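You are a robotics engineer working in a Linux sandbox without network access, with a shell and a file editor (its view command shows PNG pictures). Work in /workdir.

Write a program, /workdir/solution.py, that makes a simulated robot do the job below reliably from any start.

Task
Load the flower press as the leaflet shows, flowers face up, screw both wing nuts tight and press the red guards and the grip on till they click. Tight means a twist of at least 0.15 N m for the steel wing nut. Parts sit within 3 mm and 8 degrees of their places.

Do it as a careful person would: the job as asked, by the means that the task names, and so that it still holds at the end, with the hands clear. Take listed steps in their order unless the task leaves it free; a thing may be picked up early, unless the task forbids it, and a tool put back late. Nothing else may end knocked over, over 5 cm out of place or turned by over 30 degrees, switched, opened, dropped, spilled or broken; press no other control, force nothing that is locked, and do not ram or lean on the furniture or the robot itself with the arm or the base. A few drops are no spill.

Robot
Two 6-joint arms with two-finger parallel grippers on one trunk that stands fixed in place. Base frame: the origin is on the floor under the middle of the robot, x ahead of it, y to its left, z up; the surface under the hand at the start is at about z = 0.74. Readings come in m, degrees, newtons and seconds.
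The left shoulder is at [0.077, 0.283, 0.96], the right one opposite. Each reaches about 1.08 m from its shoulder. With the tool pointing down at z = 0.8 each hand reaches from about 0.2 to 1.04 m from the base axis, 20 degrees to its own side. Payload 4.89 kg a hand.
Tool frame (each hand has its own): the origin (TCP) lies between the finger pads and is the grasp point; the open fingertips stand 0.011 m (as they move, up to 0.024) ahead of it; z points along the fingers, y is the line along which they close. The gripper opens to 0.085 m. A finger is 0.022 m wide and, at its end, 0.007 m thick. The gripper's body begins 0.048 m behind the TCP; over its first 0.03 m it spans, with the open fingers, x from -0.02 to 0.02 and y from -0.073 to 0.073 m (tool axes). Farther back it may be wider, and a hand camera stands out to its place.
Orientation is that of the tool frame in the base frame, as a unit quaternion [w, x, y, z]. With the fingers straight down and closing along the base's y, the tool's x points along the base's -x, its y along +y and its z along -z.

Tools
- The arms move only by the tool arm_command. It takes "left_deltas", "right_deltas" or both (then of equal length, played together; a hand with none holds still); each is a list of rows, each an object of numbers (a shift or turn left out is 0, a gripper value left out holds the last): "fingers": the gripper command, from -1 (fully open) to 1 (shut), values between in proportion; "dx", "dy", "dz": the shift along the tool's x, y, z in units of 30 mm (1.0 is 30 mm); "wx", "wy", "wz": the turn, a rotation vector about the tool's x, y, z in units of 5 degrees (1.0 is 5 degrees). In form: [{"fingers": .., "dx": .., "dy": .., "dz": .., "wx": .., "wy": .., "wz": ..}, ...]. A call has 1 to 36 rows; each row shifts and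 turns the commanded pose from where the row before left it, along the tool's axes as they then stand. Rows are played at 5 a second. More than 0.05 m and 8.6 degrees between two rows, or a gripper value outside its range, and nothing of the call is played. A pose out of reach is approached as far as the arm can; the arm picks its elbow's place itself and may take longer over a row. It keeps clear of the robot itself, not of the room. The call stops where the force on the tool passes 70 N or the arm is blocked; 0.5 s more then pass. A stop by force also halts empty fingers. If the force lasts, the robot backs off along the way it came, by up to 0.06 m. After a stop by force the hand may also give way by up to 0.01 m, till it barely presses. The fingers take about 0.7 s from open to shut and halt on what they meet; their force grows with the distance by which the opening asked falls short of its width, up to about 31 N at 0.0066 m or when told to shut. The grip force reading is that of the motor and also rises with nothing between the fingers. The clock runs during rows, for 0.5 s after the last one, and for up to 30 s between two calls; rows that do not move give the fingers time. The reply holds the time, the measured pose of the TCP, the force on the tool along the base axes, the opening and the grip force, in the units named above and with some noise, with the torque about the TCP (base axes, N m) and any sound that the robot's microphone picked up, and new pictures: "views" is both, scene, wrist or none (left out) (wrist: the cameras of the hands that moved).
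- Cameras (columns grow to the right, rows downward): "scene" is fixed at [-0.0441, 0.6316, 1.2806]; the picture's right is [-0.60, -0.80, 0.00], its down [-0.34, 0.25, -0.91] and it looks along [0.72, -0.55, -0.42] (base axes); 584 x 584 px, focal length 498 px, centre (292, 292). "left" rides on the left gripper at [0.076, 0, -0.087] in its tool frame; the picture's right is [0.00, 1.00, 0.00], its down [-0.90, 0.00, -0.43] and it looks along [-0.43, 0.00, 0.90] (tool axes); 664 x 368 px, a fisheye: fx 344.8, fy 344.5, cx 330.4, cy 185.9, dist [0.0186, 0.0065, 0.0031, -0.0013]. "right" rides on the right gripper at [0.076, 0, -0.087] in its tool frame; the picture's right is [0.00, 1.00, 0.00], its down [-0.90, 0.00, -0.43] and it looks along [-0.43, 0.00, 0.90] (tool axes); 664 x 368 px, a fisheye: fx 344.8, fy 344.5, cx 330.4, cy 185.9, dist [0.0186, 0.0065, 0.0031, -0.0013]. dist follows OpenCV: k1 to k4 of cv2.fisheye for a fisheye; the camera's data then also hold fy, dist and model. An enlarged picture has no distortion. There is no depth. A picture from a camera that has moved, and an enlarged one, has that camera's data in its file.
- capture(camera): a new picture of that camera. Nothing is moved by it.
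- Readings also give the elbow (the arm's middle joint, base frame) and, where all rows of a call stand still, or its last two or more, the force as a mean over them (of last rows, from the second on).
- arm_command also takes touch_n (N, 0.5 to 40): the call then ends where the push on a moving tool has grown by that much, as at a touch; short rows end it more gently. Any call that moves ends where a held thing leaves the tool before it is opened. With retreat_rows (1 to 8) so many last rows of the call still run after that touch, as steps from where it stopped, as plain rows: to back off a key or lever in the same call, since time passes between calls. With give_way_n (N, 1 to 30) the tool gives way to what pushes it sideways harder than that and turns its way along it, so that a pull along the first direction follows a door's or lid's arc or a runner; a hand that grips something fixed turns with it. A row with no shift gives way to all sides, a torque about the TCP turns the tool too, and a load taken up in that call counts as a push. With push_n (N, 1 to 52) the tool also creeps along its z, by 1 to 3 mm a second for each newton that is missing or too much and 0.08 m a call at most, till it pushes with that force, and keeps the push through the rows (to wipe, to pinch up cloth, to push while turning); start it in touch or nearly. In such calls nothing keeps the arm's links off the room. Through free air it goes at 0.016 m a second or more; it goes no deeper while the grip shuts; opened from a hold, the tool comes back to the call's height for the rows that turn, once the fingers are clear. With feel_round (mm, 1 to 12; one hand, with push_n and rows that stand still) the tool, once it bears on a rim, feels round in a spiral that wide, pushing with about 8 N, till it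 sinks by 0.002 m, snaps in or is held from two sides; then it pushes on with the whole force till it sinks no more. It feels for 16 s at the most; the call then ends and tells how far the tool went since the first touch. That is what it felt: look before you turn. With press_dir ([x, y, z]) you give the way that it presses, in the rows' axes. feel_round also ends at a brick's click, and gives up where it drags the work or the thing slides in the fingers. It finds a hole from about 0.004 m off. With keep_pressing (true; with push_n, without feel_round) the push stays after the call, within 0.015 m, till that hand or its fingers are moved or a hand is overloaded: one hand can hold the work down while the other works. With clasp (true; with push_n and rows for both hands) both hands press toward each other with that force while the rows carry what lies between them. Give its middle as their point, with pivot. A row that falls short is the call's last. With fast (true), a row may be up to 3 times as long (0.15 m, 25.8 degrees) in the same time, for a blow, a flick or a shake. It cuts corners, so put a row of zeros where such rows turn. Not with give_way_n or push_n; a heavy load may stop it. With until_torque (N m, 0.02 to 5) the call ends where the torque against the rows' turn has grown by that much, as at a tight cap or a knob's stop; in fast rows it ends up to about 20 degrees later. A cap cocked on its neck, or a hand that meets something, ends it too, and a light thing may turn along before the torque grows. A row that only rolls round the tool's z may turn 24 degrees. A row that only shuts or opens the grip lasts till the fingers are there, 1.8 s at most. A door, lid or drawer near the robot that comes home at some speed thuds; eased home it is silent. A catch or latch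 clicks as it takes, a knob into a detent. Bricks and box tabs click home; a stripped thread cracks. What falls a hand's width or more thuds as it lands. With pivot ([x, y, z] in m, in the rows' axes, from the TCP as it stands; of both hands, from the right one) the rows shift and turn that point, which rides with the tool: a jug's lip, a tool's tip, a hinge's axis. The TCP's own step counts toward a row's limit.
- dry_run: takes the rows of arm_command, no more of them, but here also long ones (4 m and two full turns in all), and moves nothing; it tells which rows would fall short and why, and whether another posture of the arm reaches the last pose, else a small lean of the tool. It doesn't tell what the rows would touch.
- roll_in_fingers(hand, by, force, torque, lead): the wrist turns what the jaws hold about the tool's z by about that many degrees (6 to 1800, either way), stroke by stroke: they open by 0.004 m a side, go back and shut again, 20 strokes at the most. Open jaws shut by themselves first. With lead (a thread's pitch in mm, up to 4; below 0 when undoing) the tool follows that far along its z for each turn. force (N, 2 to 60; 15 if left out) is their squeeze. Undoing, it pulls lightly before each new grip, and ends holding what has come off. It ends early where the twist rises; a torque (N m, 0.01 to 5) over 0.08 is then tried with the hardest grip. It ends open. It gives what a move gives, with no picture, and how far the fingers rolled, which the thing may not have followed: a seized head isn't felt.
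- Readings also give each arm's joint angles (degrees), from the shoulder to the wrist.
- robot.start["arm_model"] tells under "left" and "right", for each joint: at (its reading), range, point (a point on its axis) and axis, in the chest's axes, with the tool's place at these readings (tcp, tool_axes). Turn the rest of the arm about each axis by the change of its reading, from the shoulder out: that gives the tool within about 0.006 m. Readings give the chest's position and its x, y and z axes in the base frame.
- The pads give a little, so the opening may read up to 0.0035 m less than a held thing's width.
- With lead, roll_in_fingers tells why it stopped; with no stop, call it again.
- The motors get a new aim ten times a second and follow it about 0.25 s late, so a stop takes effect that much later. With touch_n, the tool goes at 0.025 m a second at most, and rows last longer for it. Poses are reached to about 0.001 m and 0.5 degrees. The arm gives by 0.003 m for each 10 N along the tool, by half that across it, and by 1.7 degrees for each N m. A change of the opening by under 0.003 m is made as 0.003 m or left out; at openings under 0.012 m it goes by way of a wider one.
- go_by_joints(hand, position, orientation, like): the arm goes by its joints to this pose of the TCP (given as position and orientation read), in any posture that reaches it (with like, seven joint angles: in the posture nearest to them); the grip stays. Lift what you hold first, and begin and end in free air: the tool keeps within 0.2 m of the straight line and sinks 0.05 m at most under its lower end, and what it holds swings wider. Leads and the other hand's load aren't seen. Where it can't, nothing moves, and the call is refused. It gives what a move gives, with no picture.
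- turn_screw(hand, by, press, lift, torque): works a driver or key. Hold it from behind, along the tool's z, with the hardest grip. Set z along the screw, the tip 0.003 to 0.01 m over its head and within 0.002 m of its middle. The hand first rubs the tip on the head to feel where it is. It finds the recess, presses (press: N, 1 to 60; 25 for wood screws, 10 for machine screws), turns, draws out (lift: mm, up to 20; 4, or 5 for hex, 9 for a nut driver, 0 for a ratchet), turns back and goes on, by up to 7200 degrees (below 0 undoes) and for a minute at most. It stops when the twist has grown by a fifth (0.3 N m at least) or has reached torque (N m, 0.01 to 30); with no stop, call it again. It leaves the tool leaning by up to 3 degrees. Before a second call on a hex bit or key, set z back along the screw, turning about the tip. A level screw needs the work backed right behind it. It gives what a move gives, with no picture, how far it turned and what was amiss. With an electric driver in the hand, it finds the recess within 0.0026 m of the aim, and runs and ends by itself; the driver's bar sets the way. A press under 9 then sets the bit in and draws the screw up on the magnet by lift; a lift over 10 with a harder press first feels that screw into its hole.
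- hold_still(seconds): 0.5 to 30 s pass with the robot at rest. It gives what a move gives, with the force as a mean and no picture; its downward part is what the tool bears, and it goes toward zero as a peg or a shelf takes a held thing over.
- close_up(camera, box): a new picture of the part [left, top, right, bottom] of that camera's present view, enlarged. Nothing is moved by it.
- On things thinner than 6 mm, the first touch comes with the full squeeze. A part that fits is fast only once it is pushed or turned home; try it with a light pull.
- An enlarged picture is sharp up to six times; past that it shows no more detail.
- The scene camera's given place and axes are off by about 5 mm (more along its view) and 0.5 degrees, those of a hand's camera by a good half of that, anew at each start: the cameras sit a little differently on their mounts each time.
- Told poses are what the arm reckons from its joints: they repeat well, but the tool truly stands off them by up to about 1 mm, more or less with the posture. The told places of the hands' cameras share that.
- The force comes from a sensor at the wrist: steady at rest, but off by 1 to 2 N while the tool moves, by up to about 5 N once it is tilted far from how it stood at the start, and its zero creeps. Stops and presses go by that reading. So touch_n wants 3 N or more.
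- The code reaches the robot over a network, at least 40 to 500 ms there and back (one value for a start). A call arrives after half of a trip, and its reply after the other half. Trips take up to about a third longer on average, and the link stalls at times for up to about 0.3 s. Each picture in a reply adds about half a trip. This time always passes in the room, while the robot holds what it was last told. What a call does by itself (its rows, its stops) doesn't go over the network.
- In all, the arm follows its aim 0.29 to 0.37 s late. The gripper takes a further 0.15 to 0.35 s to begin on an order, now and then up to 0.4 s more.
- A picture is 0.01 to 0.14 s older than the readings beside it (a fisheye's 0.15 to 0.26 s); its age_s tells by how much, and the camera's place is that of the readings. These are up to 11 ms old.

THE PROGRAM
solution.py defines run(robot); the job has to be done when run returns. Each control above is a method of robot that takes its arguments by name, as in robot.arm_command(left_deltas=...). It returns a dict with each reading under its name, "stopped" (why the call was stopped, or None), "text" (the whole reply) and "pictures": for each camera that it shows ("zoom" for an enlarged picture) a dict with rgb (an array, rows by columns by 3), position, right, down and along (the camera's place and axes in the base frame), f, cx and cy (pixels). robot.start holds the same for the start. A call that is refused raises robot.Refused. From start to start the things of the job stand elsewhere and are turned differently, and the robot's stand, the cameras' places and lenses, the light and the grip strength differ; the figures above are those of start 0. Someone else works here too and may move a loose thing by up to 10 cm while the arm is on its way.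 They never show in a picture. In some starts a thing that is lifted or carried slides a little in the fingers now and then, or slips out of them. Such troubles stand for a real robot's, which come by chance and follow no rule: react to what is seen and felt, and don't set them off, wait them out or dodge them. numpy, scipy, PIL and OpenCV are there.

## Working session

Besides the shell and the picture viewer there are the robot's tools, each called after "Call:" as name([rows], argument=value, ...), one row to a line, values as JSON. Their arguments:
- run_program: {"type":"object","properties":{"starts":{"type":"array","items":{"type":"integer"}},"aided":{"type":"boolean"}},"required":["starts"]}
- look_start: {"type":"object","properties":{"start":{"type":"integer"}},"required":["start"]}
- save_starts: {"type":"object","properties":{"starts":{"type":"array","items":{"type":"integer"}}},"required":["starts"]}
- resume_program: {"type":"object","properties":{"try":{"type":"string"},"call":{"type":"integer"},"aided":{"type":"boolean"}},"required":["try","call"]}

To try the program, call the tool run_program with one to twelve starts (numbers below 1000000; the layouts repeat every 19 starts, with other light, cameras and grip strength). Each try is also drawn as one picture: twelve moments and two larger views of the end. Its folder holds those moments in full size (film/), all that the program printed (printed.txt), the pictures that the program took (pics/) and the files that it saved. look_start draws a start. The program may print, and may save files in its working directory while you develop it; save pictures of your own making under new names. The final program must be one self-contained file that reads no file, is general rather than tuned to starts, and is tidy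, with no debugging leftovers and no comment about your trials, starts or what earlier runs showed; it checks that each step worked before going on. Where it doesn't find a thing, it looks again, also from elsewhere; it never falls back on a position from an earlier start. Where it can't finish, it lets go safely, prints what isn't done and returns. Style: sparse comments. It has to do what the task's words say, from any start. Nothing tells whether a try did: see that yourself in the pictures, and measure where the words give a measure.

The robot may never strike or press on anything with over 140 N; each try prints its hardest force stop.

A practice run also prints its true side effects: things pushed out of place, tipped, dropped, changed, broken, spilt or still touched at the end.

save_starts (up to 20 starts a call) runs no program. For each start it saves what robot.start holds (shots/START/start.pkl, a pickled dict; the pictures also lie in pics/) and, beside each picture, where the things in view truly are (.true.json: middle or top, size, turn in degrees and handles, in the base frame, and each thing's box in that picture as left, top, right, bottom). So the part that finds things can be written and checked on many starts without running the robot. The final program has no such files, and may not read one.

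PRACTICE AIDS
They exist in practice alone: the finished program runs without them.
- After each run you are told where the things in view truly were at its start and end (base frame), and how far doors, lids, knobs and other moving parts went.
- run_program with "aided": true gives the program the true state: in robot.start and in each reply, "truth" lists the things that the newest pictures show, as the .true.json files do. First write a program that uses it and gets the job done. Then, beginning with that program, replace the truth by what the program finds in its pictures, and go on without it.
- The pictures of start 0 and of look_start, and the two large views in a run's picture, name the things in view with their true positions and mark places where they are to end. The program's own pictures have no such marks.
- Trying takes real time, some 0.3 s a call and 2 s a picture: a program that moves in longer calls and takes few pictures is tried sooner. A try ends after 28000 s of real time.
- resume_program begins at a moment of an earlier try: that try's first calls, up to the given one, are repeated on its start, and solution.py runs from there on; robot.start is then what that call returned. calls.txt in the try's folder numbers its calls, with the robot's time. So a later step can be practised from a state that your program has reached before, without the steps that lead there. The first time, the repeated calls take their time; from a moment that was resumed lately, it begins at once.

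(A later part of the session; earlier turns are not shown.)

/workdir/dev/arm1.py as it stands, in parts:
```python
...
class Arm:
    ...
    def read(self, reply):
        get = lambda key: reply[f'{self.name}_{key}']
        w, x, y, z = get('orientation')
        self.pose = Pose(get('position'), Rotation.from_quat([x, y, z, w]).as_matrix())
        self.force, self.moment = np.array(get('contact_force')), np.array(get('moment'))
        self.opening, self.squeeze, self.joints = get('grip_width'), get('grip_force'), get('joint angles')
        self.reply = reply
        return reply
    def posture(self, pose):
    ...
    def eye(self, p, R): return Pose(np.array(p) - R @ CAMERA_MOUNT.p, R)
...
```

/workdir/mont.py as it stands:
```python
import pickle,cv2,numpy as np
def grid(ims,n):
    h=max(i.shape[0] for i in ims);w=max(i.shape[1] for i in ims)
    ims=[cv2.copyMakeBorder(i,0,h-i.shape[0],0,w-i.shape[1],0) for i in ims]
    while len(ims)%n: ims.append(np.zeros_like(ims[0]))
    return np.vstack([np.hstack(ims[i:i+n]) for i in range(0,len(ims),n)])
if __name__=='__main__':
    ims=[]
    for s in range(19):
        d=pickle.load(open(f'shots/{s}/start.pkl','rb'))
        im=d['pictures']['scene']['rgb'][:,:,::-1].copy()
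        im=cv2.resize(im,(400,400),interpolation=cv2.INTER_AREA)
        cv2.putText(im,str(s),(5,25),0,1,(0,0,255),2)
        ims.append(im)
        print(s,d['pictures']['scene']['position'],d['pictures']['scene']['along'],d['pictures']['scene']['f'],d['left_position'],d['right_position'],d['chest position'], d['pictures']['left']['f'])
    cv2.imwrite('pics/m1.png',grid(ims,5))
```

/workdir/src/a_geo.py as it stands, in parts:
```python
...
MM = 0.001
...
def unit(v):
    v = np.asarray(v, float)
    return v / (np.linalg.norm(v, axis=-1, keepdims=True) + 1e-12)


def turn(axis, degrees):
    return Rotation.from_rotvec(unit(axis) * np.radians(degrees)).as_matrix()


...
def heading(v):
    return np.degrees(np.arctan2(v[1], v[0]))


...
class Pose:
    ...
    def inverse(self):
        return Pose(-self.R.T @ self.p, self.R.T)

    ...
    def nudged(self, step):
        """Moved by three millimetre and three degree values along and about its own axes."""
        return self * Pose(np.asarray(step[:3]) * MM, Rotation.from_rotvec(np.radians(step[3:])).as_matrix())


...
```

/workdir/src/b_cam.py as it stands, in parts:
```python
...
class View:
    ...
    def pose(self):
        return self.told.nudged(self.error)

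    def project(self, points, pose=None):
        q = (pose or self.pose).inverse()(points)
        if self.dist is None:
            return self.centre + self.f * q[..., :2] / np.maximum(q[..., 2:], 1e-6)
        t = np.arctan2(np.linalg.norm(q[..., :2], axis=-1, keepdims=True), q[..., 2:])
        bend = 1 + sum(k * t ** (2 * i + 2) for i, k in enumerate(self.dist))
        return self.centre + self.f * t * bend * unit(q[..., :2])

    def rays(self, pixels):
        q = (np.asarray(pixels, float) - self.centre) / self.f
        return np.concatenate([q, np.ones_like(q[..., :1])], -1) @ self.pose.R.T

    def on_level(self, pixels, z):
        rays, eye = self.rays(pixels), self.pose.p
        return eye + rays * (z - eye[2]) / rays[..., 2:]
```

```bash
cd /workdir
cat > dev/common.py <<'E'
import sys,pickle,glob,time
sys.path.insert(0,'/workdir')
from mont import grid
for f in sorted(glob.glob('/workdir/src/[a-d]_*.py')): exec(compile(open(f).read(),f,'exec'))
def load(run,errors=None):
    L=pickle.load(open(f'/workdir/runs/{run}/log.pkl','rb'))
    err=errors or {'left':np.zeros(6),'right':np.zeros(6)}
    out=[]
    for p in L:
        if 'rgb' not in p: p['rgb']=cv2.imdecode(p['enc'],1)
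        v=View(p,err[p['hand']],Pose(*p['tool']),p['opening']); v.tag=p['tag']; v.hand=p['hand']; v.pic=p; out.append(v)
    return out,err
def save(name,ims,n=1,w=None):
    if w: ims=[cv2.resize(i,None,fx=w/i.shape[1],fy=w/i.shape[1],interpolation=cv2.INTER_AREA) for i in ims]
    cv2.imwrite(f'/workdir/pics/{name}.png',grid([np.ascontiguousarray(i[:,:,::-1]) for i in ims],n))
E
cat > dev/c1.py <<'E'
exec(open('/workdir/dev/common.py').read())
V,err=load('006_start1')
save('a',[v.rgb for v in V if v.hand=='right' and v.tag in('survey','calib')]+[v.rgb for v in V if v.hand=='right' and v.tag=='fing'][1:],5,380)
for hand in ('left','right'):
  for tags in (('survey','calib'),('calib',)):
    vs=[v for v in V if v.hand==hand and v.tag in tags]; e=err[hand]; e[:]=0
    t0=time.time()
    sift=cv2.SIFT_create(1500,contrastThreshold=0.015); F=[]
    for v in vs:
        g=cv2.cvtColor(v.rgb,cv2.COLOR_RGB2GRAY); k,d=sift.detectAndCompute(g,None); u=np.array([a.pt for a in k]); F.append((u,d,v.on_level(u,0.748)))
    pairs=[]
    for i,j in itertools.combinations(range(len(vs)),2):
        m=[a for a,b in cv2.BFMatcher().knnMatch(F[i][1],F[j][1],k=2) if a.distance<.75*b.distance]
        a=np.array([x.queryIdx for x in m],int); b=np.array([x.trainIdx for x in m],int)
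        ok=np.linalg.norm(F[i][2][a]-F[j][2][b],axis=1)<0.02
        if ok.sum()>5: pairs.append((vs[i],vs[j],F[i][0][a[ok]],F[j][0][b[ok]]))
    def res(x,full=False):
        e[:]=x[:6]; out=[];zs=[]
        for va,vb,ua,ub in pairs:
            ra,rb=unit(va.rays(ua-0.25+x[6])),unit(vb.rays(ub-.25+x[6])); n=unit(np.cross(ra,rb))
            out.append(n@(va.pose.p-vb.pose.p)*1000)
            if full:
                n2=np.cross(rb,n); t=(n2@(vb.pose.p-va.pose.p))/np.sum(n2*ra,1); zs.append(va.pose.p[2]+t*ra[:,2])
        return (out,zs) if full else np.concatenate(out+[[x[6]*1000]])
    r=least_squares(res,np.zeros(7),loss='soft_l1',f_scale=0.2); r=least_squares(res,r.x,loss='cauchy',f_scale=0.2)
    o,zs=res(r.x,True); zs=np.concatenate(zs)
    print(hand,tags,r.x.round(2),len(r.fun),'med',np.median(abs(r.fun)).round(3),'t',round(time.time()-t0,1))
    print('  pair medians',[(len(a),float(np.median(a).round(2))) for a in o][:30])
    h,b=np.histogram(zs,np.arange(.735,.765,.001)); print('  ',h)
E
python3 dev/c1.py
```

```text
left ('survey', 'calib') [ 0.95  1.43 -3.15  0.08  0.13 -0.09 -0.  ] 1498 med 0.446 t 2.0
  pair medians [(10, 1.55), (65, -0.39), (8, 0.19), (20, -0.19), (33, -0.09), (9, -0.46), (23, 0.25), (14, -0.35), (11, 0.69), (63, 0.76), (17, 0.72), (15, 1.79), (25, -0.51), (14, 0.47), (9, 1.52), (31, 0.61), (7, 0.79), (15, 0.59), (18, 0.28), (9, 0.77), (31, -0.16), (16, -0.07), (11, 0.23), (28, -0.04), (19, 0.27), (15, 0.16), (14, -0.18), (34, -0.48), (19, -0.14), (14, -0.25)]
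   [ 16  28  43  93 165 126  76  54  62  74  51  46  45  58  87  75  74  66
  58  46  16  17   5   9   4   3   6   2   0   2]
left ('calib',) [ 0.8   1.   -1.73  0.02  0.2  -0.37 -0.  ] 869 med 0.381 t 0.9
  pair medians [(32, 0.18), (35, 0.12), (66, -0.01), (67, 0.09), (43, -0.27), (77, 0.4), (21, -0.29), (15, 0.59), (21, 0.28), (20, 0.73), (21, 0.67), (36, 0.01), (70, 0.09), (14, -0.19), (26, 0.21), (55, 0.13), (43, -0.09), (68, -0.01), (51, -0.02), (44, 0.23), (43, -0.28)]
   [10 17 16 46 96 43 38 28 31 42 28 32 38 30 47 60 40 42 46 28 13  7  9  3
  1  3  2  1  3  1]
right ('survey', 'calib') [ 1.94 -1.3  -3.96  0.26 -0.06  0.19 -0.  ] 5384 med 0.243 t 2.1
  pair medians [(40, 0.09), (24, 0.04), (124, -0.08), (86, -0.19), (64, 0.15), (57, 0.03), (90, 0.05), (52, 0.23), (98, -0.03), (57, 0.13), (166, 0.47), (21, -0.09), (84, 0.02), (47, 0.14), (110, -0.07), (60, 0.17), (72, -0.18), (56, 0.2), (69, -0.02), (29, -0.21), (104, 0.31), (31, 0.29), (126, 0.39), (60, -0.02), (79, -0.04), (59, 0.16), (74, -0.12), (103, -0.09), (41, -0.12), (59, -0.24)]
   [  19   18   16   36   99   96   82   53   50   39   50   54   69   88
  101  124  198  381  791 1457  792  288   72   54   38   19   24   27
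   14    6]
right ('calib',) [ 2.76 -0.17 -7.39  0.41 -0.31  0.72 -0.  ] 2888 med 0.19 t 1.3
  pair medians [(105, -0.45), (156, -0.02), (211, -0.07), (195, 0.11), (170, -0.11), (214, 0.25), (69, -0.08), (63, 0.24), (64, -0.05), (54, 0.17), (51, -0.01), (143, 0.16), (167, -0.04), (51, 0.02), (180, 0.04), (195, 0.08), (180, -0.01), (180, -0.06), (134, 0.07), (215, 0.13), (90, -0.05)]
   [  9   8  15  22  35  34  36  18  22  34  29  39  39  64  55  85 134 202
 326 604 455 206  65  22  40  53  23  15  16   4]
```

View /workdir/pics/a.png

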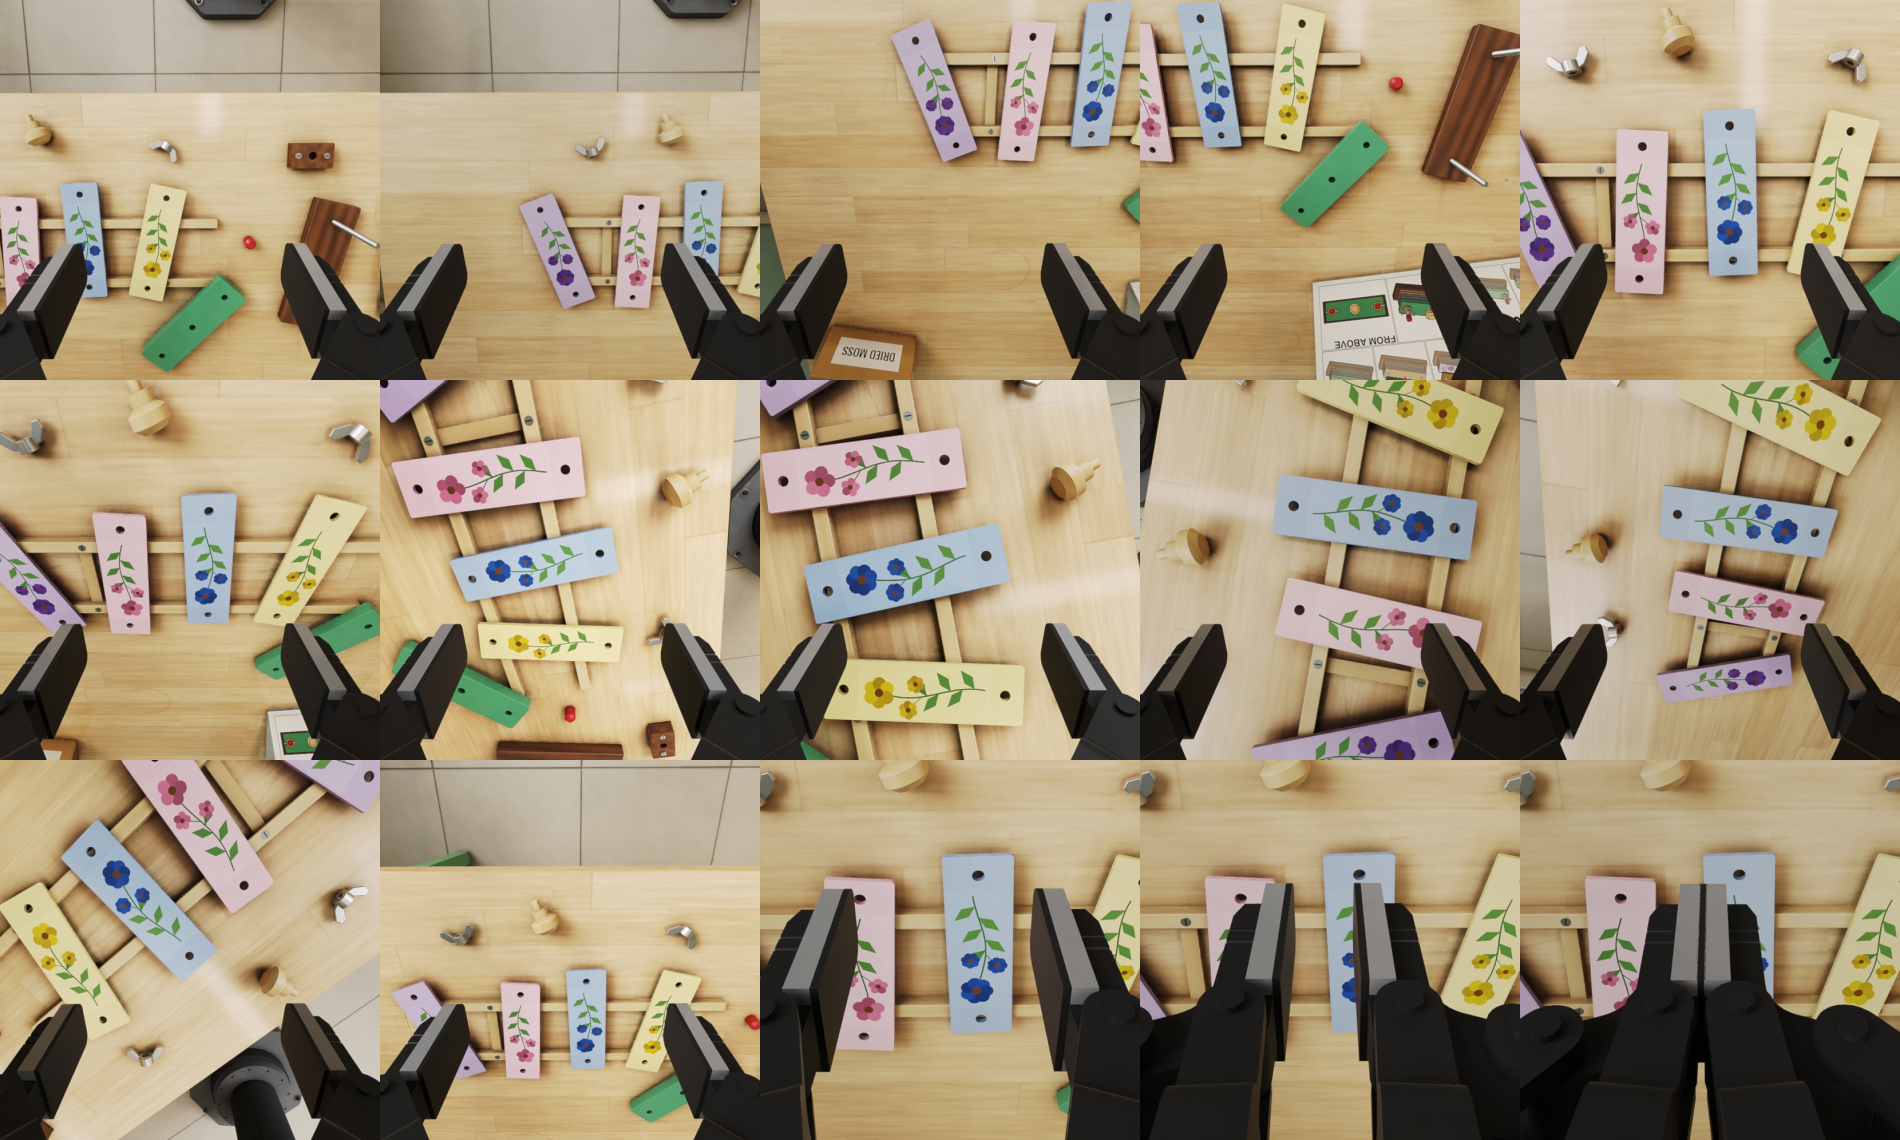

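```bash
cd /workdir; cat > src/c_shapes.py <<'E'


# ---------------------------------------------------------------- the parts (sizes in mm, z = 0 at each part's foot)

def ring(radius, z, x=0.0, n=28):
    t = np.linspace(0, 2 * np.pi, n, endpoint=False)
    return np.stack([x + radius * np.cos(t), radius * np.sin(t), np.full(n, float(z))], 1) * MM


def lathe(*profile, x=0.0):
    return np.vstack([ring(radius, z, x) for radius, z in profile])


def box(xs, ys, zs):
    return np.array(list(itertools.product(xs, ys, zs)), float) * MM


def slab(length, width, height, corner):
    rounded = lathe((corner, 0), (corner, height))[::2]
    return np.vstack([rounded + offset for offset in box((corner - length / 2, length / 2 - corner),
                                                         (corner - width / 2, width / 2 - corner), (0,))])


def wing(side):
    outline = ((6.5, 2.4), (11.7, 4.3), (18.6, 12), (17.9, 17.7), (13, 17.7), (6.5, 9))
    return np.array([(side * x, y, z) for x, z in outline for y in (-1.3, 1.3)]) * MM


class Shape:
    """Convex pieces, whose outline is seen, and the rims of upward holes."""

    def __init__(self, pieces, rims=()):
        self.pieces, self.rims = list(pieces), list(rims)
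        self.points = np.vstack(self.pieces)
        self.size = np.ptp(self.points, axis=0)
        self.middle = np.array([0, 0, self.size[2] / 2])


STUD_X = 55
STUD_TOP = 100
BASE_HEIGHT = 16
STUDS = [lathe((3, BASE_HEIGHT), (3, STUD_TOP - 1.5), (1.8, STUD_TOP), x=x) for x in (-STUD_X, STUD_X)]
SHAPES = {
    'base': Shape([slab(170, 56, BASE_HEIGHT, 2)] + STUDS),
    'sheet': Shape([slab(150, 45, 4, 2)], [ring(3.75, 4, x) for x in (-STUD_X, STUD_X)]),
    'top': Shape([slab(156, 48, 12, 3)], [ring(3.75, 12, x) for x in (-STUD_X, 0, STUD_X)]),
    'washer': Shape([lathe((11.5, 0), (11.5, 5))]),
    'nut': Shape([lathe((7.2, 0), (7.2, 9)), wing(-1), wing(1)]),
    'guard': Shape([lathe((7, 0), (7, 13), (4, 16))]),
    'grip': Shape([lathe((3, 0), (4, 1), (4, 10)), lathe((8, 10), (8, 18)),
                   lathe((8, 18), (14, 22), (14, 30.5), (9, 35))]),
    'block': Shape([slab(48, 29, 18, 2)], [ring(4.6, 18)]),
}


def finger_reach(opening):
    """How far the fingertips stand ahead of the TCP."""
    return 0.011 + 0.0572 * (np.sqrt(1 - ((opening / 2 - 0.0052) / 0.0572) ** 2) - 0.758)


def gripper_boxes(opening):
    """The hand as boxes (x range, y range, z range in mm of the tool frame)."""
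    half, tip = opening / 2 / MM, finger_reach(opening) / MM
    boxes = [((-20, 20), (-45, 45), (-78, -48)), ((-40, 40), (-45, 45), (-300, -78)), ((40, 98), (-18, 18), (-112, -70))]
    for s in (-1, 1):
        boxes += [((-11, 11), sorted((s * half, s * (half + 7.5))), (tip - 38, tip)),
                  ((-9, 9), sorted((s * half, s * (half + 14))), (tip - 38, tip - 7)),
                  ((-14, 14), sorted((s * half, s * (half + 31))), (-75, tip - 36))]
    return boxes
E
cat > src/d_fit.py <<'E'


# ---------------------------------------------------------------- fitting a shape to the edges in pictures

def covered(view, pieces, margin=0):
    """A mask of the pixels that these convex pieces (base frame) cover."""
    mask = np.zeros(view.rgb.shape[:2], np.uint8)
    camera = view.pose
    for piece in pieces:
        piece = piece[(piece - camera.p) @ camera.R[:, 2] > 0.005]
        if len(piece) > 2:
            pixels = np.clip(view.project(piece, camera), -9000, 9000)
            cv2.fillConvexPoly(mask, cv2.convexHull(np.round(pixels * 8).astype(np.int32)), 1, shift=3)
    if margin:
        mask = ndimage.maximum_filter(mask, 2 * int(margin) + 1)
    return mask > 0


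def lookup(image, pixels, outside=0):
    x, y = np.moveaxis(np.round(pixels).astype(int), -1, 0)
    inside = (x >= 0) & (y >= 0) & (x < image.shape[1]) & (y < image.shape[0])
    return np.where(inside, image[np.where(inside, y, 0), np.where(inside, x, 0)], outside)


def prepare(view, hiding=()):
    """Adds to a view its smoothed picture and the mask of what the hand and its load hide."""
    boxes = gripper_boxes(view.opening)
    hand = [view.tool(box(*b)) for b in boxes[:1] + boxes[3:]]
    view.hidden = covered(view, hand + list(hiding), max(3, view.f * 0.008))
    view.smooth = cv2.GaussianBlur(np.sqrt(view.rgb.astype(np.float32) + 8) * 16, (0, 0), 0.9)
    return view


def outline(shape, pose, view, samples=260):
    """Points (part frame) on the visible outline and rims, with their outward normals in the picture."""
    camera = view.pose
    loops = []
    for piece in shape.pieces:
        pixels = view.project(pose(piece), camera).astype(np.float32)
        order = cv2.convexHull(pixels, returnPoints=False)[:, 0]
        loops.append((piece[order], pixels[order]))
    hulls = [pixels for _, pixels in loops]
    if (camera.p - pose.p) @ pose.R[:, 2] > 0:
        loops += [(rim, view.project(pose(rim), camera)) for rim in shape.rims]
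    lengths = [np.linalg.norm(np.roll(pixels, -1, 0) - pixels, axis=1) for _, pixels in loops]
    spacing = max(1.5, sum(map(np.sum, lengths)) / samples)
    points, normals = [], []
    for i, ((corners, pixels), length) in enumerate(zip(loops, lengths)):
        ends = np.cumsum(length)
        along = np.arange(0, ends[-1], spacing if i < len(hulls) else max(1.5, spacing / 3))
        k = np.searchsorted(ends, along, side='right')
        after = (k + 1) % len(corners)
        share = 1 - (ends[k] - along) / (length[k] + 1e-9)
        spots = corners[k] + share[:, None] * (corners[after] - corners[k])
        seen = view.project(pose(spots), camera)
        normal = unit((pixels[after] - pixels[k])[:, ::-1] * [1, -1])
        normal *= np.sign(np.sum(normal * (seen - pixels.mean(0)), 1))[:, None]
        keep = ~lookup(view.hidden, seen, True)
        if i < len(hulls):
            for other in hulls[:i] + hulls[i + 1:]:
                keep &= np.array([cv2.pointPolygonTest(other, tuple(u), True) < -1.5 for u in seen], bool)
        points.append(spots[keep])
        normals.append(normal[keep])
    return np.vstack(points), np.vstack(normals)


def find_edges(view, pixels, normals, reach):
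    """For each point: where along its normal, within reach pixels, the best edge lies, and its strength."""
    stride = max(0.5, reach / 12)
    offsets = np.arange(-reach - 3 * stride, reach + 3.1 * stride, stride)
    profile = 0
    for side in (-1.5, 0, 1.5):
        at = pixels[:, None] + normals[:, None] * offsets[:, None] + (normals[:, ::-1] * [side, -side])[:, None]
        profile = profile + cv2.remap(view.smooth, at.astype(np.float32), None, cv2.INTER_LINEAR,
                                      borderMode=cv2.BORDER_REPLICATE) / 3
    slope = ndimage.gaussian_filter1d(profile, 0.8, axis=1, order=1) / stride
    grey = slope.mean(2, keepdims=True)
    slope = np.sqrt(grey[..., 0] ** 2 + 3 * np.sum((slope - grey) ** 2, 2))
    peaks = (slope[:, 1:-1] >= slope[:, :-2]) & (slope[:, 1:-1] > slope[:, 2:])
    merit = np.sqrt(slope[:, 1:-1]) * peaks * np.exp(-0.5 * (offsets[1:-1] / reach) ** 2)
    k, rows = merit.argmax(1) + 1, np.arange(len(pixels))
    a, b, c = slope[rows, k - 1], slope[rows, k], slope[rows, k + 1]
    shift = np.clip(0.5 * (a - c) / np.minimum(a - 2 * b + c, -1e-6), -0.5, 0.5)
    return offsets[k] + shift * stride, b * peaks[rows, k - 1]


def edge_marks(shape, pose, view, reach):
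    """Outline points, their normals, the edges found within reach (m), and pixels per metre."""
    points, normals = outline(shape, pose, view)
    if len(points) < 8:
        return None
    pixels = view.project(pose(points))
    scale = view.f / max(0.02, np.mean((pose(points) - view.pose.p) @ view.pose.R[:, 2]))
    offset, strength = find_edges(view, pixels, normals, max(2.0, reach * scale))
    return points, normals, pixels + normals * offset[:, None], np.minimum(1, strength / 2), scale


def misfit(marks, pose, view):
    points, normals, edges, weight, scale = marks
    return np.sum((view.project(pose(points)) - edges) * normals, 1) / scale


def fit(shape, pose, views, freedom, reaches=(4, 2.5, 1.5, 1, 0.6)):
    """The pose that best lays the shape on the edges, and the share of its outline that lies on one.

    freedom: how far the first pose may be off, in mm along and degrees about the part's axes.
    """
    first, freedom = pose * Pose(shape.middle), np.maximum(freedom, 1e-3)
    place = lambda step: first.nudged(step * freedom) * Pose(-shape.middle)
    step = np.zeros(6)
    for reach in np.array(reaches) * MM:
        found = [(m, v) for v in views for m in [edge_marks(shape, place(step), v, reach)] if m]
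        if not found:
            return pose, 0.0
        errors = lambda s: np.concatenate([misfit(m, p, v) for p in [place(s)] for m, v in found]) / (0.35 * reach)
        strength = np.concatenate([m[3] for m, _ in found])
        slopes = np.stack([errors(step + 0.01 * e) for e in np.eye(6)], 1)
        now = errors(step)
        slopes, change = (slopes - now[:, None]) / 0.01, np.zeros(6)
        for _ in range(6):
            weighted = slopes.T * (0.1 * strength / (1 + (now + slopes @ change) ** 2) ** 2)
            change = -np.linalg.solve(weighted @ slopes + np.eye(6), weighted @ now + step)
        step = step + change
    return place(step), agreement(shape, place(step), views)


def agreement(shape, pose, views):
    hits = []
    for view in views:
        marks = edge_marks(shape, pose, view, 2.5 * MM)
        if marks:
            near = np.abs(misfit(marks, pose, view)) < max(0.5 * MM, 1 / marks[4])
            hits.append(near * marks[3])
    return float(np.concatenate(hits).mean()) if hits else 0.0
E
cat >> dev/common.py <<'E'
def draw(v,shape,pose,im=None,col=(255,0,255)):
    im=v.rgb.copy() if im is None else im
    pts,n=outline(shape,pose,v)
    for u in v.project(pose(pts)): cv2.circle(im,(int(u[0]*16),int(u[1]*16)),12,col,-1,cv2.LINE_AA,4)
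    return im
def crop(v,im,P,half=0.1,out=400):
    u=v.project(np.array(P)); h=int(half*v.f/((P-v.pose.p)@v.pose.R[:,2]))
    return cv2.resize(cv2.getRectSubPix(im,(2*h,2*h),(float(u[0]),float(u[1]))),(out,out),interpolation=cv2.INTER_CUBIC)
def ps(p): return '%s yaw %.2f z %s'%((p.p*1000).round(2),heading(p.R[:,0]),p.R[:,2].round(3))
E
cat > dev/c2.py <<'E'
exec(open('/workdir/dev/common.py').read())
V,err=load('006_start1')
for v in V:
    if v.dist is None: prepare(v)
T={'right':[((.762,-.279),2),((.78,-.36),-3),((.766,-.188),-13)],'left':[((.766,.283),0),((.794,.22),0),((.762,.359),-3)]}
ims=[]
for hand in T:
    vs=[v for v in V if v.hand==hand and v.tag in('calib','survey')]; e=err[hand]
    sh=SHAPES['sheet']
    P=[Pose([*c,.75],turn(Z,y)) for c,y in T[hand]]
    def mk(d): return Shape([slab(d[0],d[1],d[2],2)],[ring(d[3],d[2],x) for x in(-d[4],d[4])])
    dims=np.array([150,45,4,3.75,55.])
    for reach in np.array([5,3,2,1.2,.8,.6,.6])*MM:
        found=[(k,m,v) for k in range(len(P)) for v in vs for m in [edge_marks(sh,P[k],v,reach)] if m]
        def res(x,split=False):
            e[:]=x[:6]; Q=[P[k].nudged(x[6+6*k:12+6*k]) for k in range(len(P))]
            o=[misfit(m,Q[k],v)*m[3]/MM for k,m,v in found]
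            return o if split else np.concatenate(o)
        r=least_squares(res,np.r_[e,np.zeros(6*len(P))],loss='cauchy',f_scale=0.35*reach/MM,diff_step=None,max_nfev=8)
        o=res(r.x,True); P=[P[k].nudged(r.x[6+6*k:12+6*k]) for k in range(len(P))]
    print(hand,e.round(2),'med',np.median(abs(r.fun)).round(3))
    for p in P: print('  ',ps(p))
    for v in vs:
        q,a=fit(sh,P[0],[v],[3,3,3,3,3,3]); d=P[0].inverse()*q
        print('    ',v.tag,(d.p*1000).round(2),np.degrees(Rotation.from_matrix(d.R).as_rotvec()).round(2),round(a,2))
    for v in vs[4:7]:
        im=draw(v,sh,P[0]); im[v.hidden]=im[v.hidden]//2+[60,0,0]; ims.append(im)
    # radial bias per feature
    for nm,sel in (('rim',lambda p:(abs(p[:,1])<.01)&(abs(p[:,0])<.065)),('side_top',lambda p:(abs(p[:,1])>.022)&(p[:,2]>.002)),('side_bot',lambda p:(abs(p[:,1])>.022)&(p[:,2]<.002)),('end_top',lambda p:(abs(p[:,0])>.0745)&(p[:,2]>.002)),('end_bot',lambda p:(abs(p[:,0])>.0745)&(p[:,2]<.002))):
        z=np.concatenate([-misfit(m,P[k],v)[sel(m[0])] for k,m,v in found])*1000; print('   ',nm,np.percentile(z,[25,50,75]).round(2))
save('a',ims,3)
E
python3 dev/c2.py
```

```text
right [ 1.55 -1.   -4.64  0.28  0.01  0.23] med 0.159
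   [ 761.61 -279.05  751.26] yaw 2.00 z [ 0.001 -0.022  1.   ]
   [ 779.15 -360.81  751.13] yaw -3.03 z [0.001 0.008 1.   ]
   [ 765.31 -188.31  750.87] yaw -12.53 z [ 0.001 -0.004  1.   ]
     survey [ 0.11 -0.68 -0.85] [ 0.38 -0.74  0.17] 0.9
     survey [0.13 0.01 0.05] [-0.48  0.2   0.11] 0.88
     survey [-0.04 -0.36  0.41] [-0.24 -0.35 -0.12] 0.83
     survey [-0.25 -0.02 -0.1 ] [ 1.51  0.17 -0.1 ] 0.83
     calib [0.21 0.61 1.14] [1.59 0.2  0.05] 0.78
     calib [-1.2   0.04  1.53] [-0.89  0.76  0.08] 0.84
     calib [-0.04  0.   -0.04] [-0.53  0.1  -0.03] 0.82
     calib [ 0.43 -0.02  0.49] [-1.08  1.07 -0.17] 0.76
     calib [-0.14  0.05 -0.07] [-0.22  0.02  0.09] 0.77
     calib [-0.03 -0.31 -0.47] [ 0.33 -0.69  0.18] 0.79
     calib [0.02 0.16 0.21] [ 0.81 -0.11  0.  ] 0.79
    rim [-0.93 -0.22  0.5 ]
    side_top [-0.09  0.07  0.23]
    side_bot [-0.18 -0.02  0.13]
    end_top [-0.14 -0.01  0.15]
    end_bot [-0.25 -0.05  0.1 ]
left [ 0.65  1.11 -3.77 -0.03  0.17 -0.12] med 0.165
   [765.71 282.02 750.46] yaw -0.42 z [-0.002  0.005  1.   ]
   [793.15 218.61 751.7 ] yaw 0.06 z [ 0.006 -0.092  0.996]
   [761.65 358.09 750.42] yaw -3.42 z [-0.001  0.001  1.   ]
     survey [ 0.07  0.35 -0.37] [-0.96 -0.61 -0.1 ] 0.84
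     survey [ 2.43 -0.89 -0.67] [ 3.82 -1.48  1.24] 0.87
     survey [ 0.31 -1.23 -1.04] [ 4.2  -0.53  0.25] 0.82
     survey [-0.04  0.58 -0.68] [-1.28  0.72  0.37] 0.82
     calib [ 0.09 -0.1  -0.22] [-0.9  -0.33 -0.01] 0.81
     calib [0.62 0.21 0.05] [ 0.06  1.17 -0.07] 0.82
     calib [-0.09  0.2  -0.42] [-1.43 -0.11 -0.05] 0.74
     calib [ 0.11 -0.3  -0.61] [ 1.02 -0.4   0.11] 0.79
     calib [-0.13 -0.11 -0.05] [-0.08 -0.04 -0.08] 0.78
     calib [-0.16 -1.05 -1.4 ] [ 3.27 -0.34  0.21] 0.8
     calib [ 0.08 -0.1  -0.55] [ 0.52 -0.33  0.12] 0.8
    rim [-1.04 -0.27  0.33]
    side_top [-0.13 -0.01  0.11]
    side_bot [-0.38 -0.11  0.06]
    end_top [-0.33 -0.09  0.08]
    end_bot [-0.46  0.07  0.22]
```

View /workdir/pics/a.png

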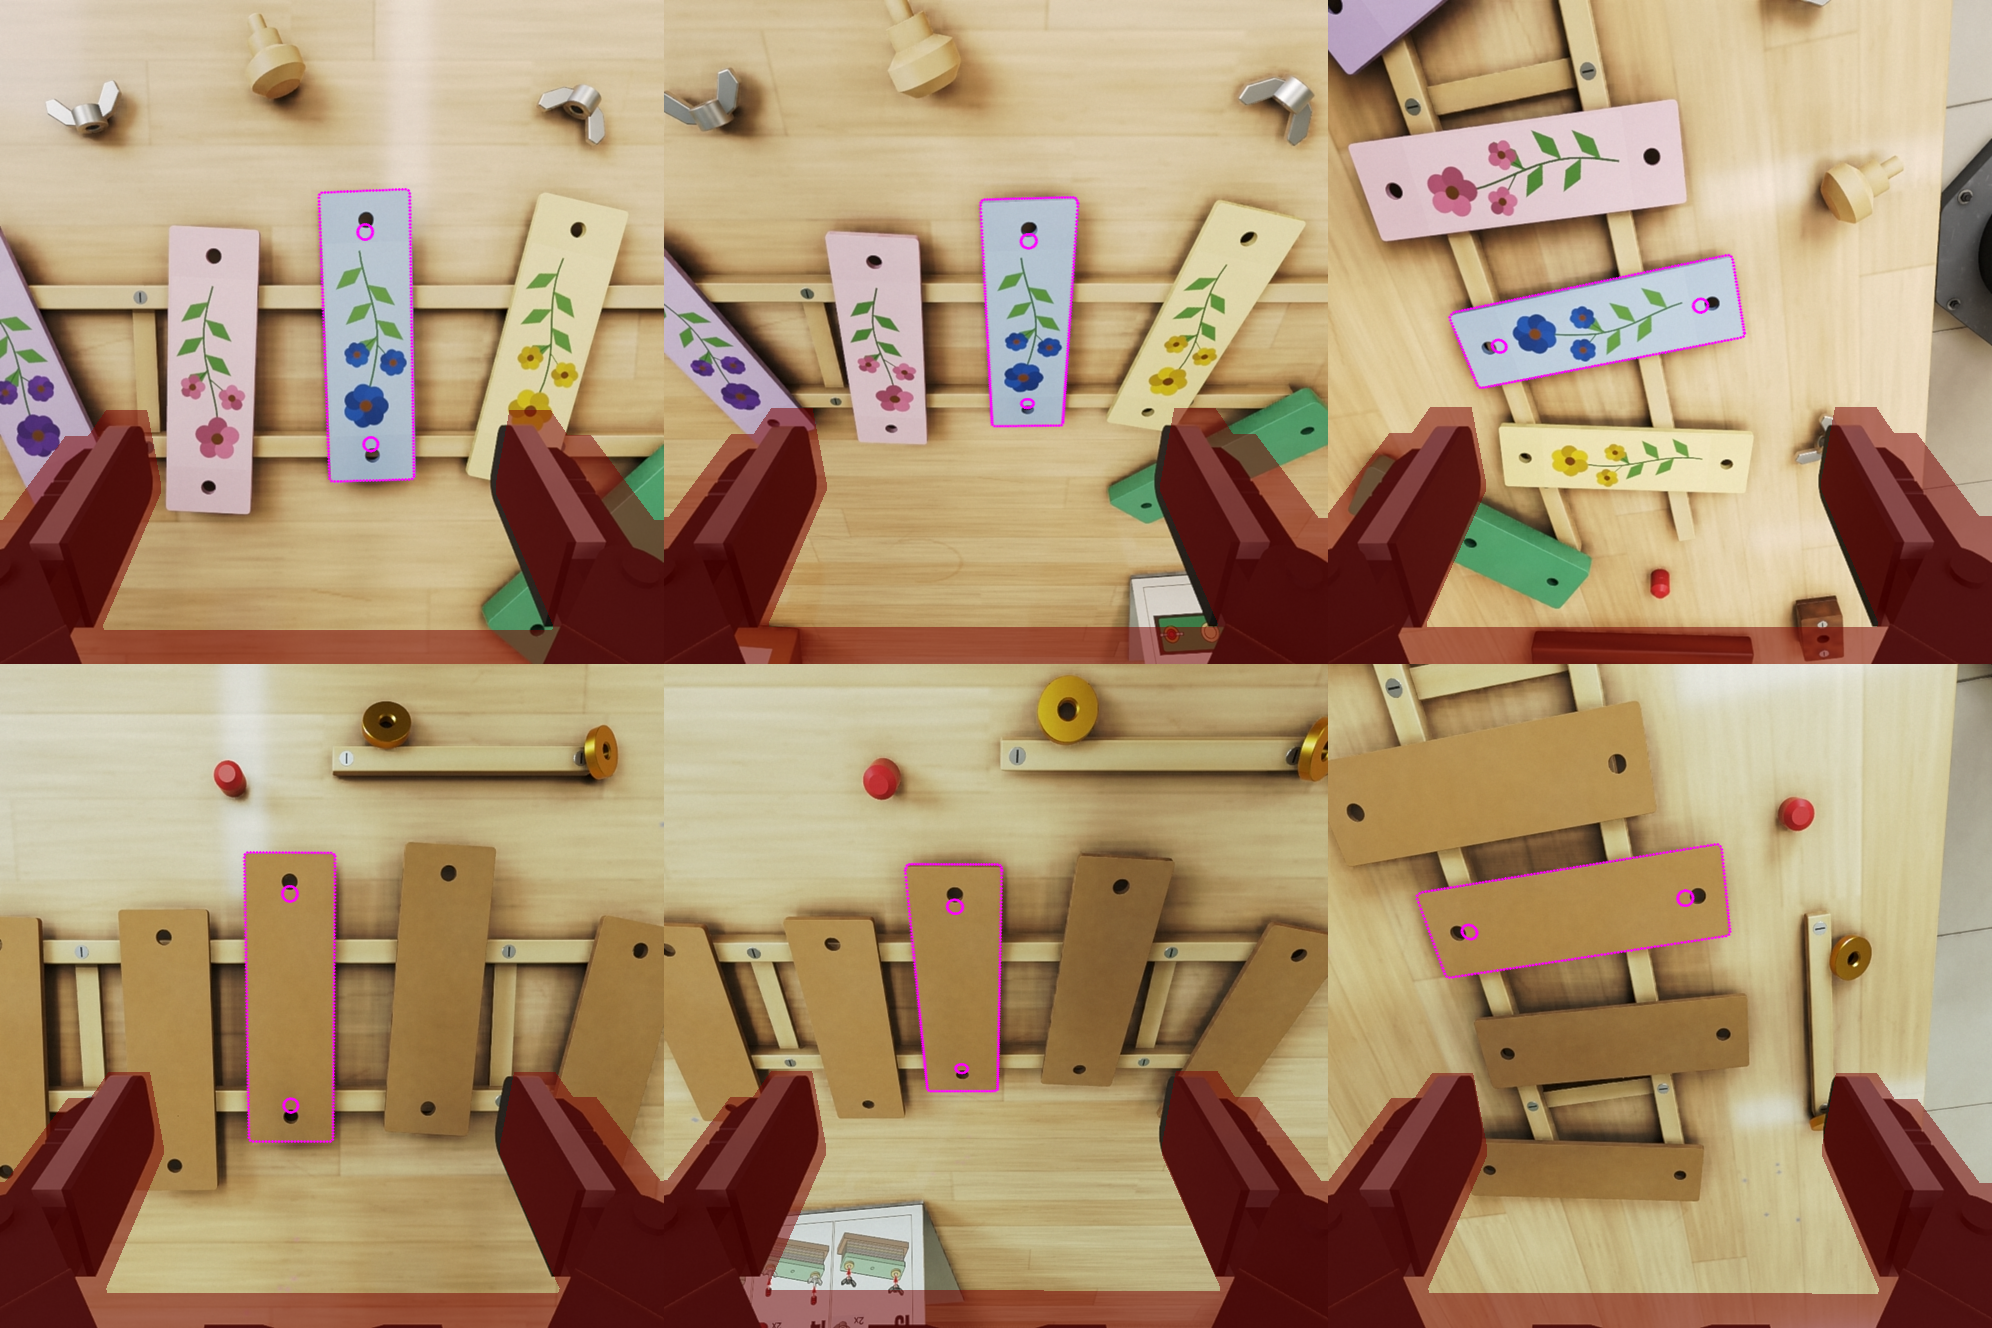

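```bash
cd /workdir; cat > dev/c3.py <<'E'
exec(open('/workdir/dev/common.py').read())
V,err=load('006_start1')
for v in V:
    if v.dist is None: prepare(v)
T={'right':[((.762,-.279),2),((.78,-.36),-3),((.766,-.188),-13)],'left':[((.766,.283),0),((.762,.359),-3)]}
for hand in T:
    vs=[v for v in V if v.hand==hand and v.tag in('calib','survey')]; e=err[hand]
    P=[Pose([*c,.75],turn(Z,y)) for c,y in T[hand]]
    def mk(d): return Shape([slab(d[0],d[1],d[2],2)],[ring(d[3],d[2],x) for x in(-d[4],d[4])])
    dims=np.array([150,45,4,4,61.])
    for reach in np.array([5,3,2,1.2,.8,.6,.6,.6])*MM:
        sh=mk(dims)
        found=[(k,m,v) for k in range(len(P)) for v in vs for m in [edge_marks(sh,P[k],v,reach)] if m]
        def res(x):
            e[:]=x[:6]; Q=[P[k].nudged(x[11+6*k:17+6*k]) for k in range(len(P))]; d=x[6:11]; o=[]
            for k,m,v in found:
                p=m[0].copy(); rim=(abs(p[:,1])<.01)&(abs(p[:,0])<.07); sx=np.sign(p[:,0])
                c=np.stack([sx*dims[4]*MM,0*sx],1)
                p[rim,:2]=(c*(1+d[4]/dims[4])+(p[:,:2]-c)*(1+d[3]/dims[3]))[rim]
                p[~rim,:2]*=1+d[:2]/dims[:2]; p[:,2]*=1+d[2]/dims[2]
                o.append(misfit((p,)+m[1:],Q[k],v)*m[3]/MM)
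            return np.concatenate(o)
        r=least_squares(res,np.r_[e,np.zeros(5+6*len(P))],loss='cauchy',f_scale=0.35*reach/MM,max_nfev=8)
        res(r.x); P=[P[k].nudged(r.x[11+6*k:17+6*k]) for k in range(len(P))]; dims=dims+r.x[6:11]
    print(hand,e.round(2),'med',np.median(abs(r.fun)).round(3),dims.round(2))
    for p in P: print('  ',ps(p))
    for v in vs:
        q,a=fit(sh,P[0],[v],[3,3,3,3,3,3]); d=P[0].inverse()*q
        print('    ',v.tag,(d.p*1000).round(2),np.degrees(Rotation.from_matrix(d.R).as_rotvec()).round(2),round(a,2))
E
python3 dev/c3.py
```

```text
right [ 1.36 -1.06 -4.82  0.26  0.05  0.23] med 0.166 [150.09  45.27   2.71   3.61  61.03]
   [ 761.56 -279.02  752.32] yaw 2.00 z [-0.001 -0.028  1.   ]
   [ 779.13 -360.85  752.86] yaw -3.04 z [-0.001 -0.039  0.999]
   [ 765.26 -188.27  751.84] yaw -12.58 z [-0.005 -0.021  1.   ]
     survey [ 0.07 -0.44 -0.46] [-0.56 -0.71  0.19] 1.0
     survey [ 0.08 -0.07  0.26] [0.05 0.41 0.16] 0.95
     survey [-0.07 -0.53  0.71] [ 0.27 -0.33 -0.14] 0.98
     survey [-0.21  0.07 -0.04] [ 0.43  0.13 -0.05] 1.0
     calib [0.18 0.54 0.58] [-0.35 -0.04  0.04] 0.98
     calib [-0.95  0.05  0.91] [-1.26  0.27  0.07] 0.95
     calib [ 0.03 -0.21  0.19] [-0.29  0.23 -0.02] 0.98
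     calib [ 0.32 -0.01  0.28] [-1.15  0.42 -0.07] 0.98
     calib [-0.19 -0.01  0.01] [-0.96 -0.15  0.04] 1.0
     calib [-0.01 -0.25 -0.28] [-0.16 -0.68  0.21] 0.99
     calib [0.01 0.14 0.1 ] [-0.51 -0.16 -0.03] 0.97
left [ 0.59  1.14 -3.7  -0.01  0.19 -0.06] med 0.144 [149.98  45.15   1.27   3.79  61.1 ]
   [765.74 281.93 753.04] yaw -0.46 z [-0.001 -0.019  1.   ]
   [761.69 358.03 752.63] yaw -3.44 z [-0.002 -0.022  1.   ]
     survey [-0.39 -0.39  0.77] [-0.19 -0.64 -0.06] 0.91
     survey [1.53 0.1  0.27] [ 0.19 -0.95  0.85] 0.96
     survey [ 0.03 -0.44 -0.97] [ 0.04 -0.75  0.26] 0.99
     survey [-0.16  0.47 -0.64] [-0.27  0.02  0.06] 0.92
     calib [ 0.02  0.01 -0.28] [-0.67 -0.29  0.  ] 0.99
     calib [ 0.21  0.28 -0.65] [-1.07  0.23 -0.04] 0.98
     calib [-0.17 -0.07 -0.  ] [-1.46  0.08  0.01] 0.94
     calib [ 0.11 -0.06 -0.14] [-0.75 -0.32  0.07] 0.99
     calib [-0.24 -0.02 -0.19] [-1.45 -0.36 -0.07] 1.0
     calib [-0.13 -0.37 -0.77] [-0.19 -0.37  0.16] 0.99
     calib [ 0.01  0.04 -0.39] [-0.93 -0.52  0.15] 0.99
```

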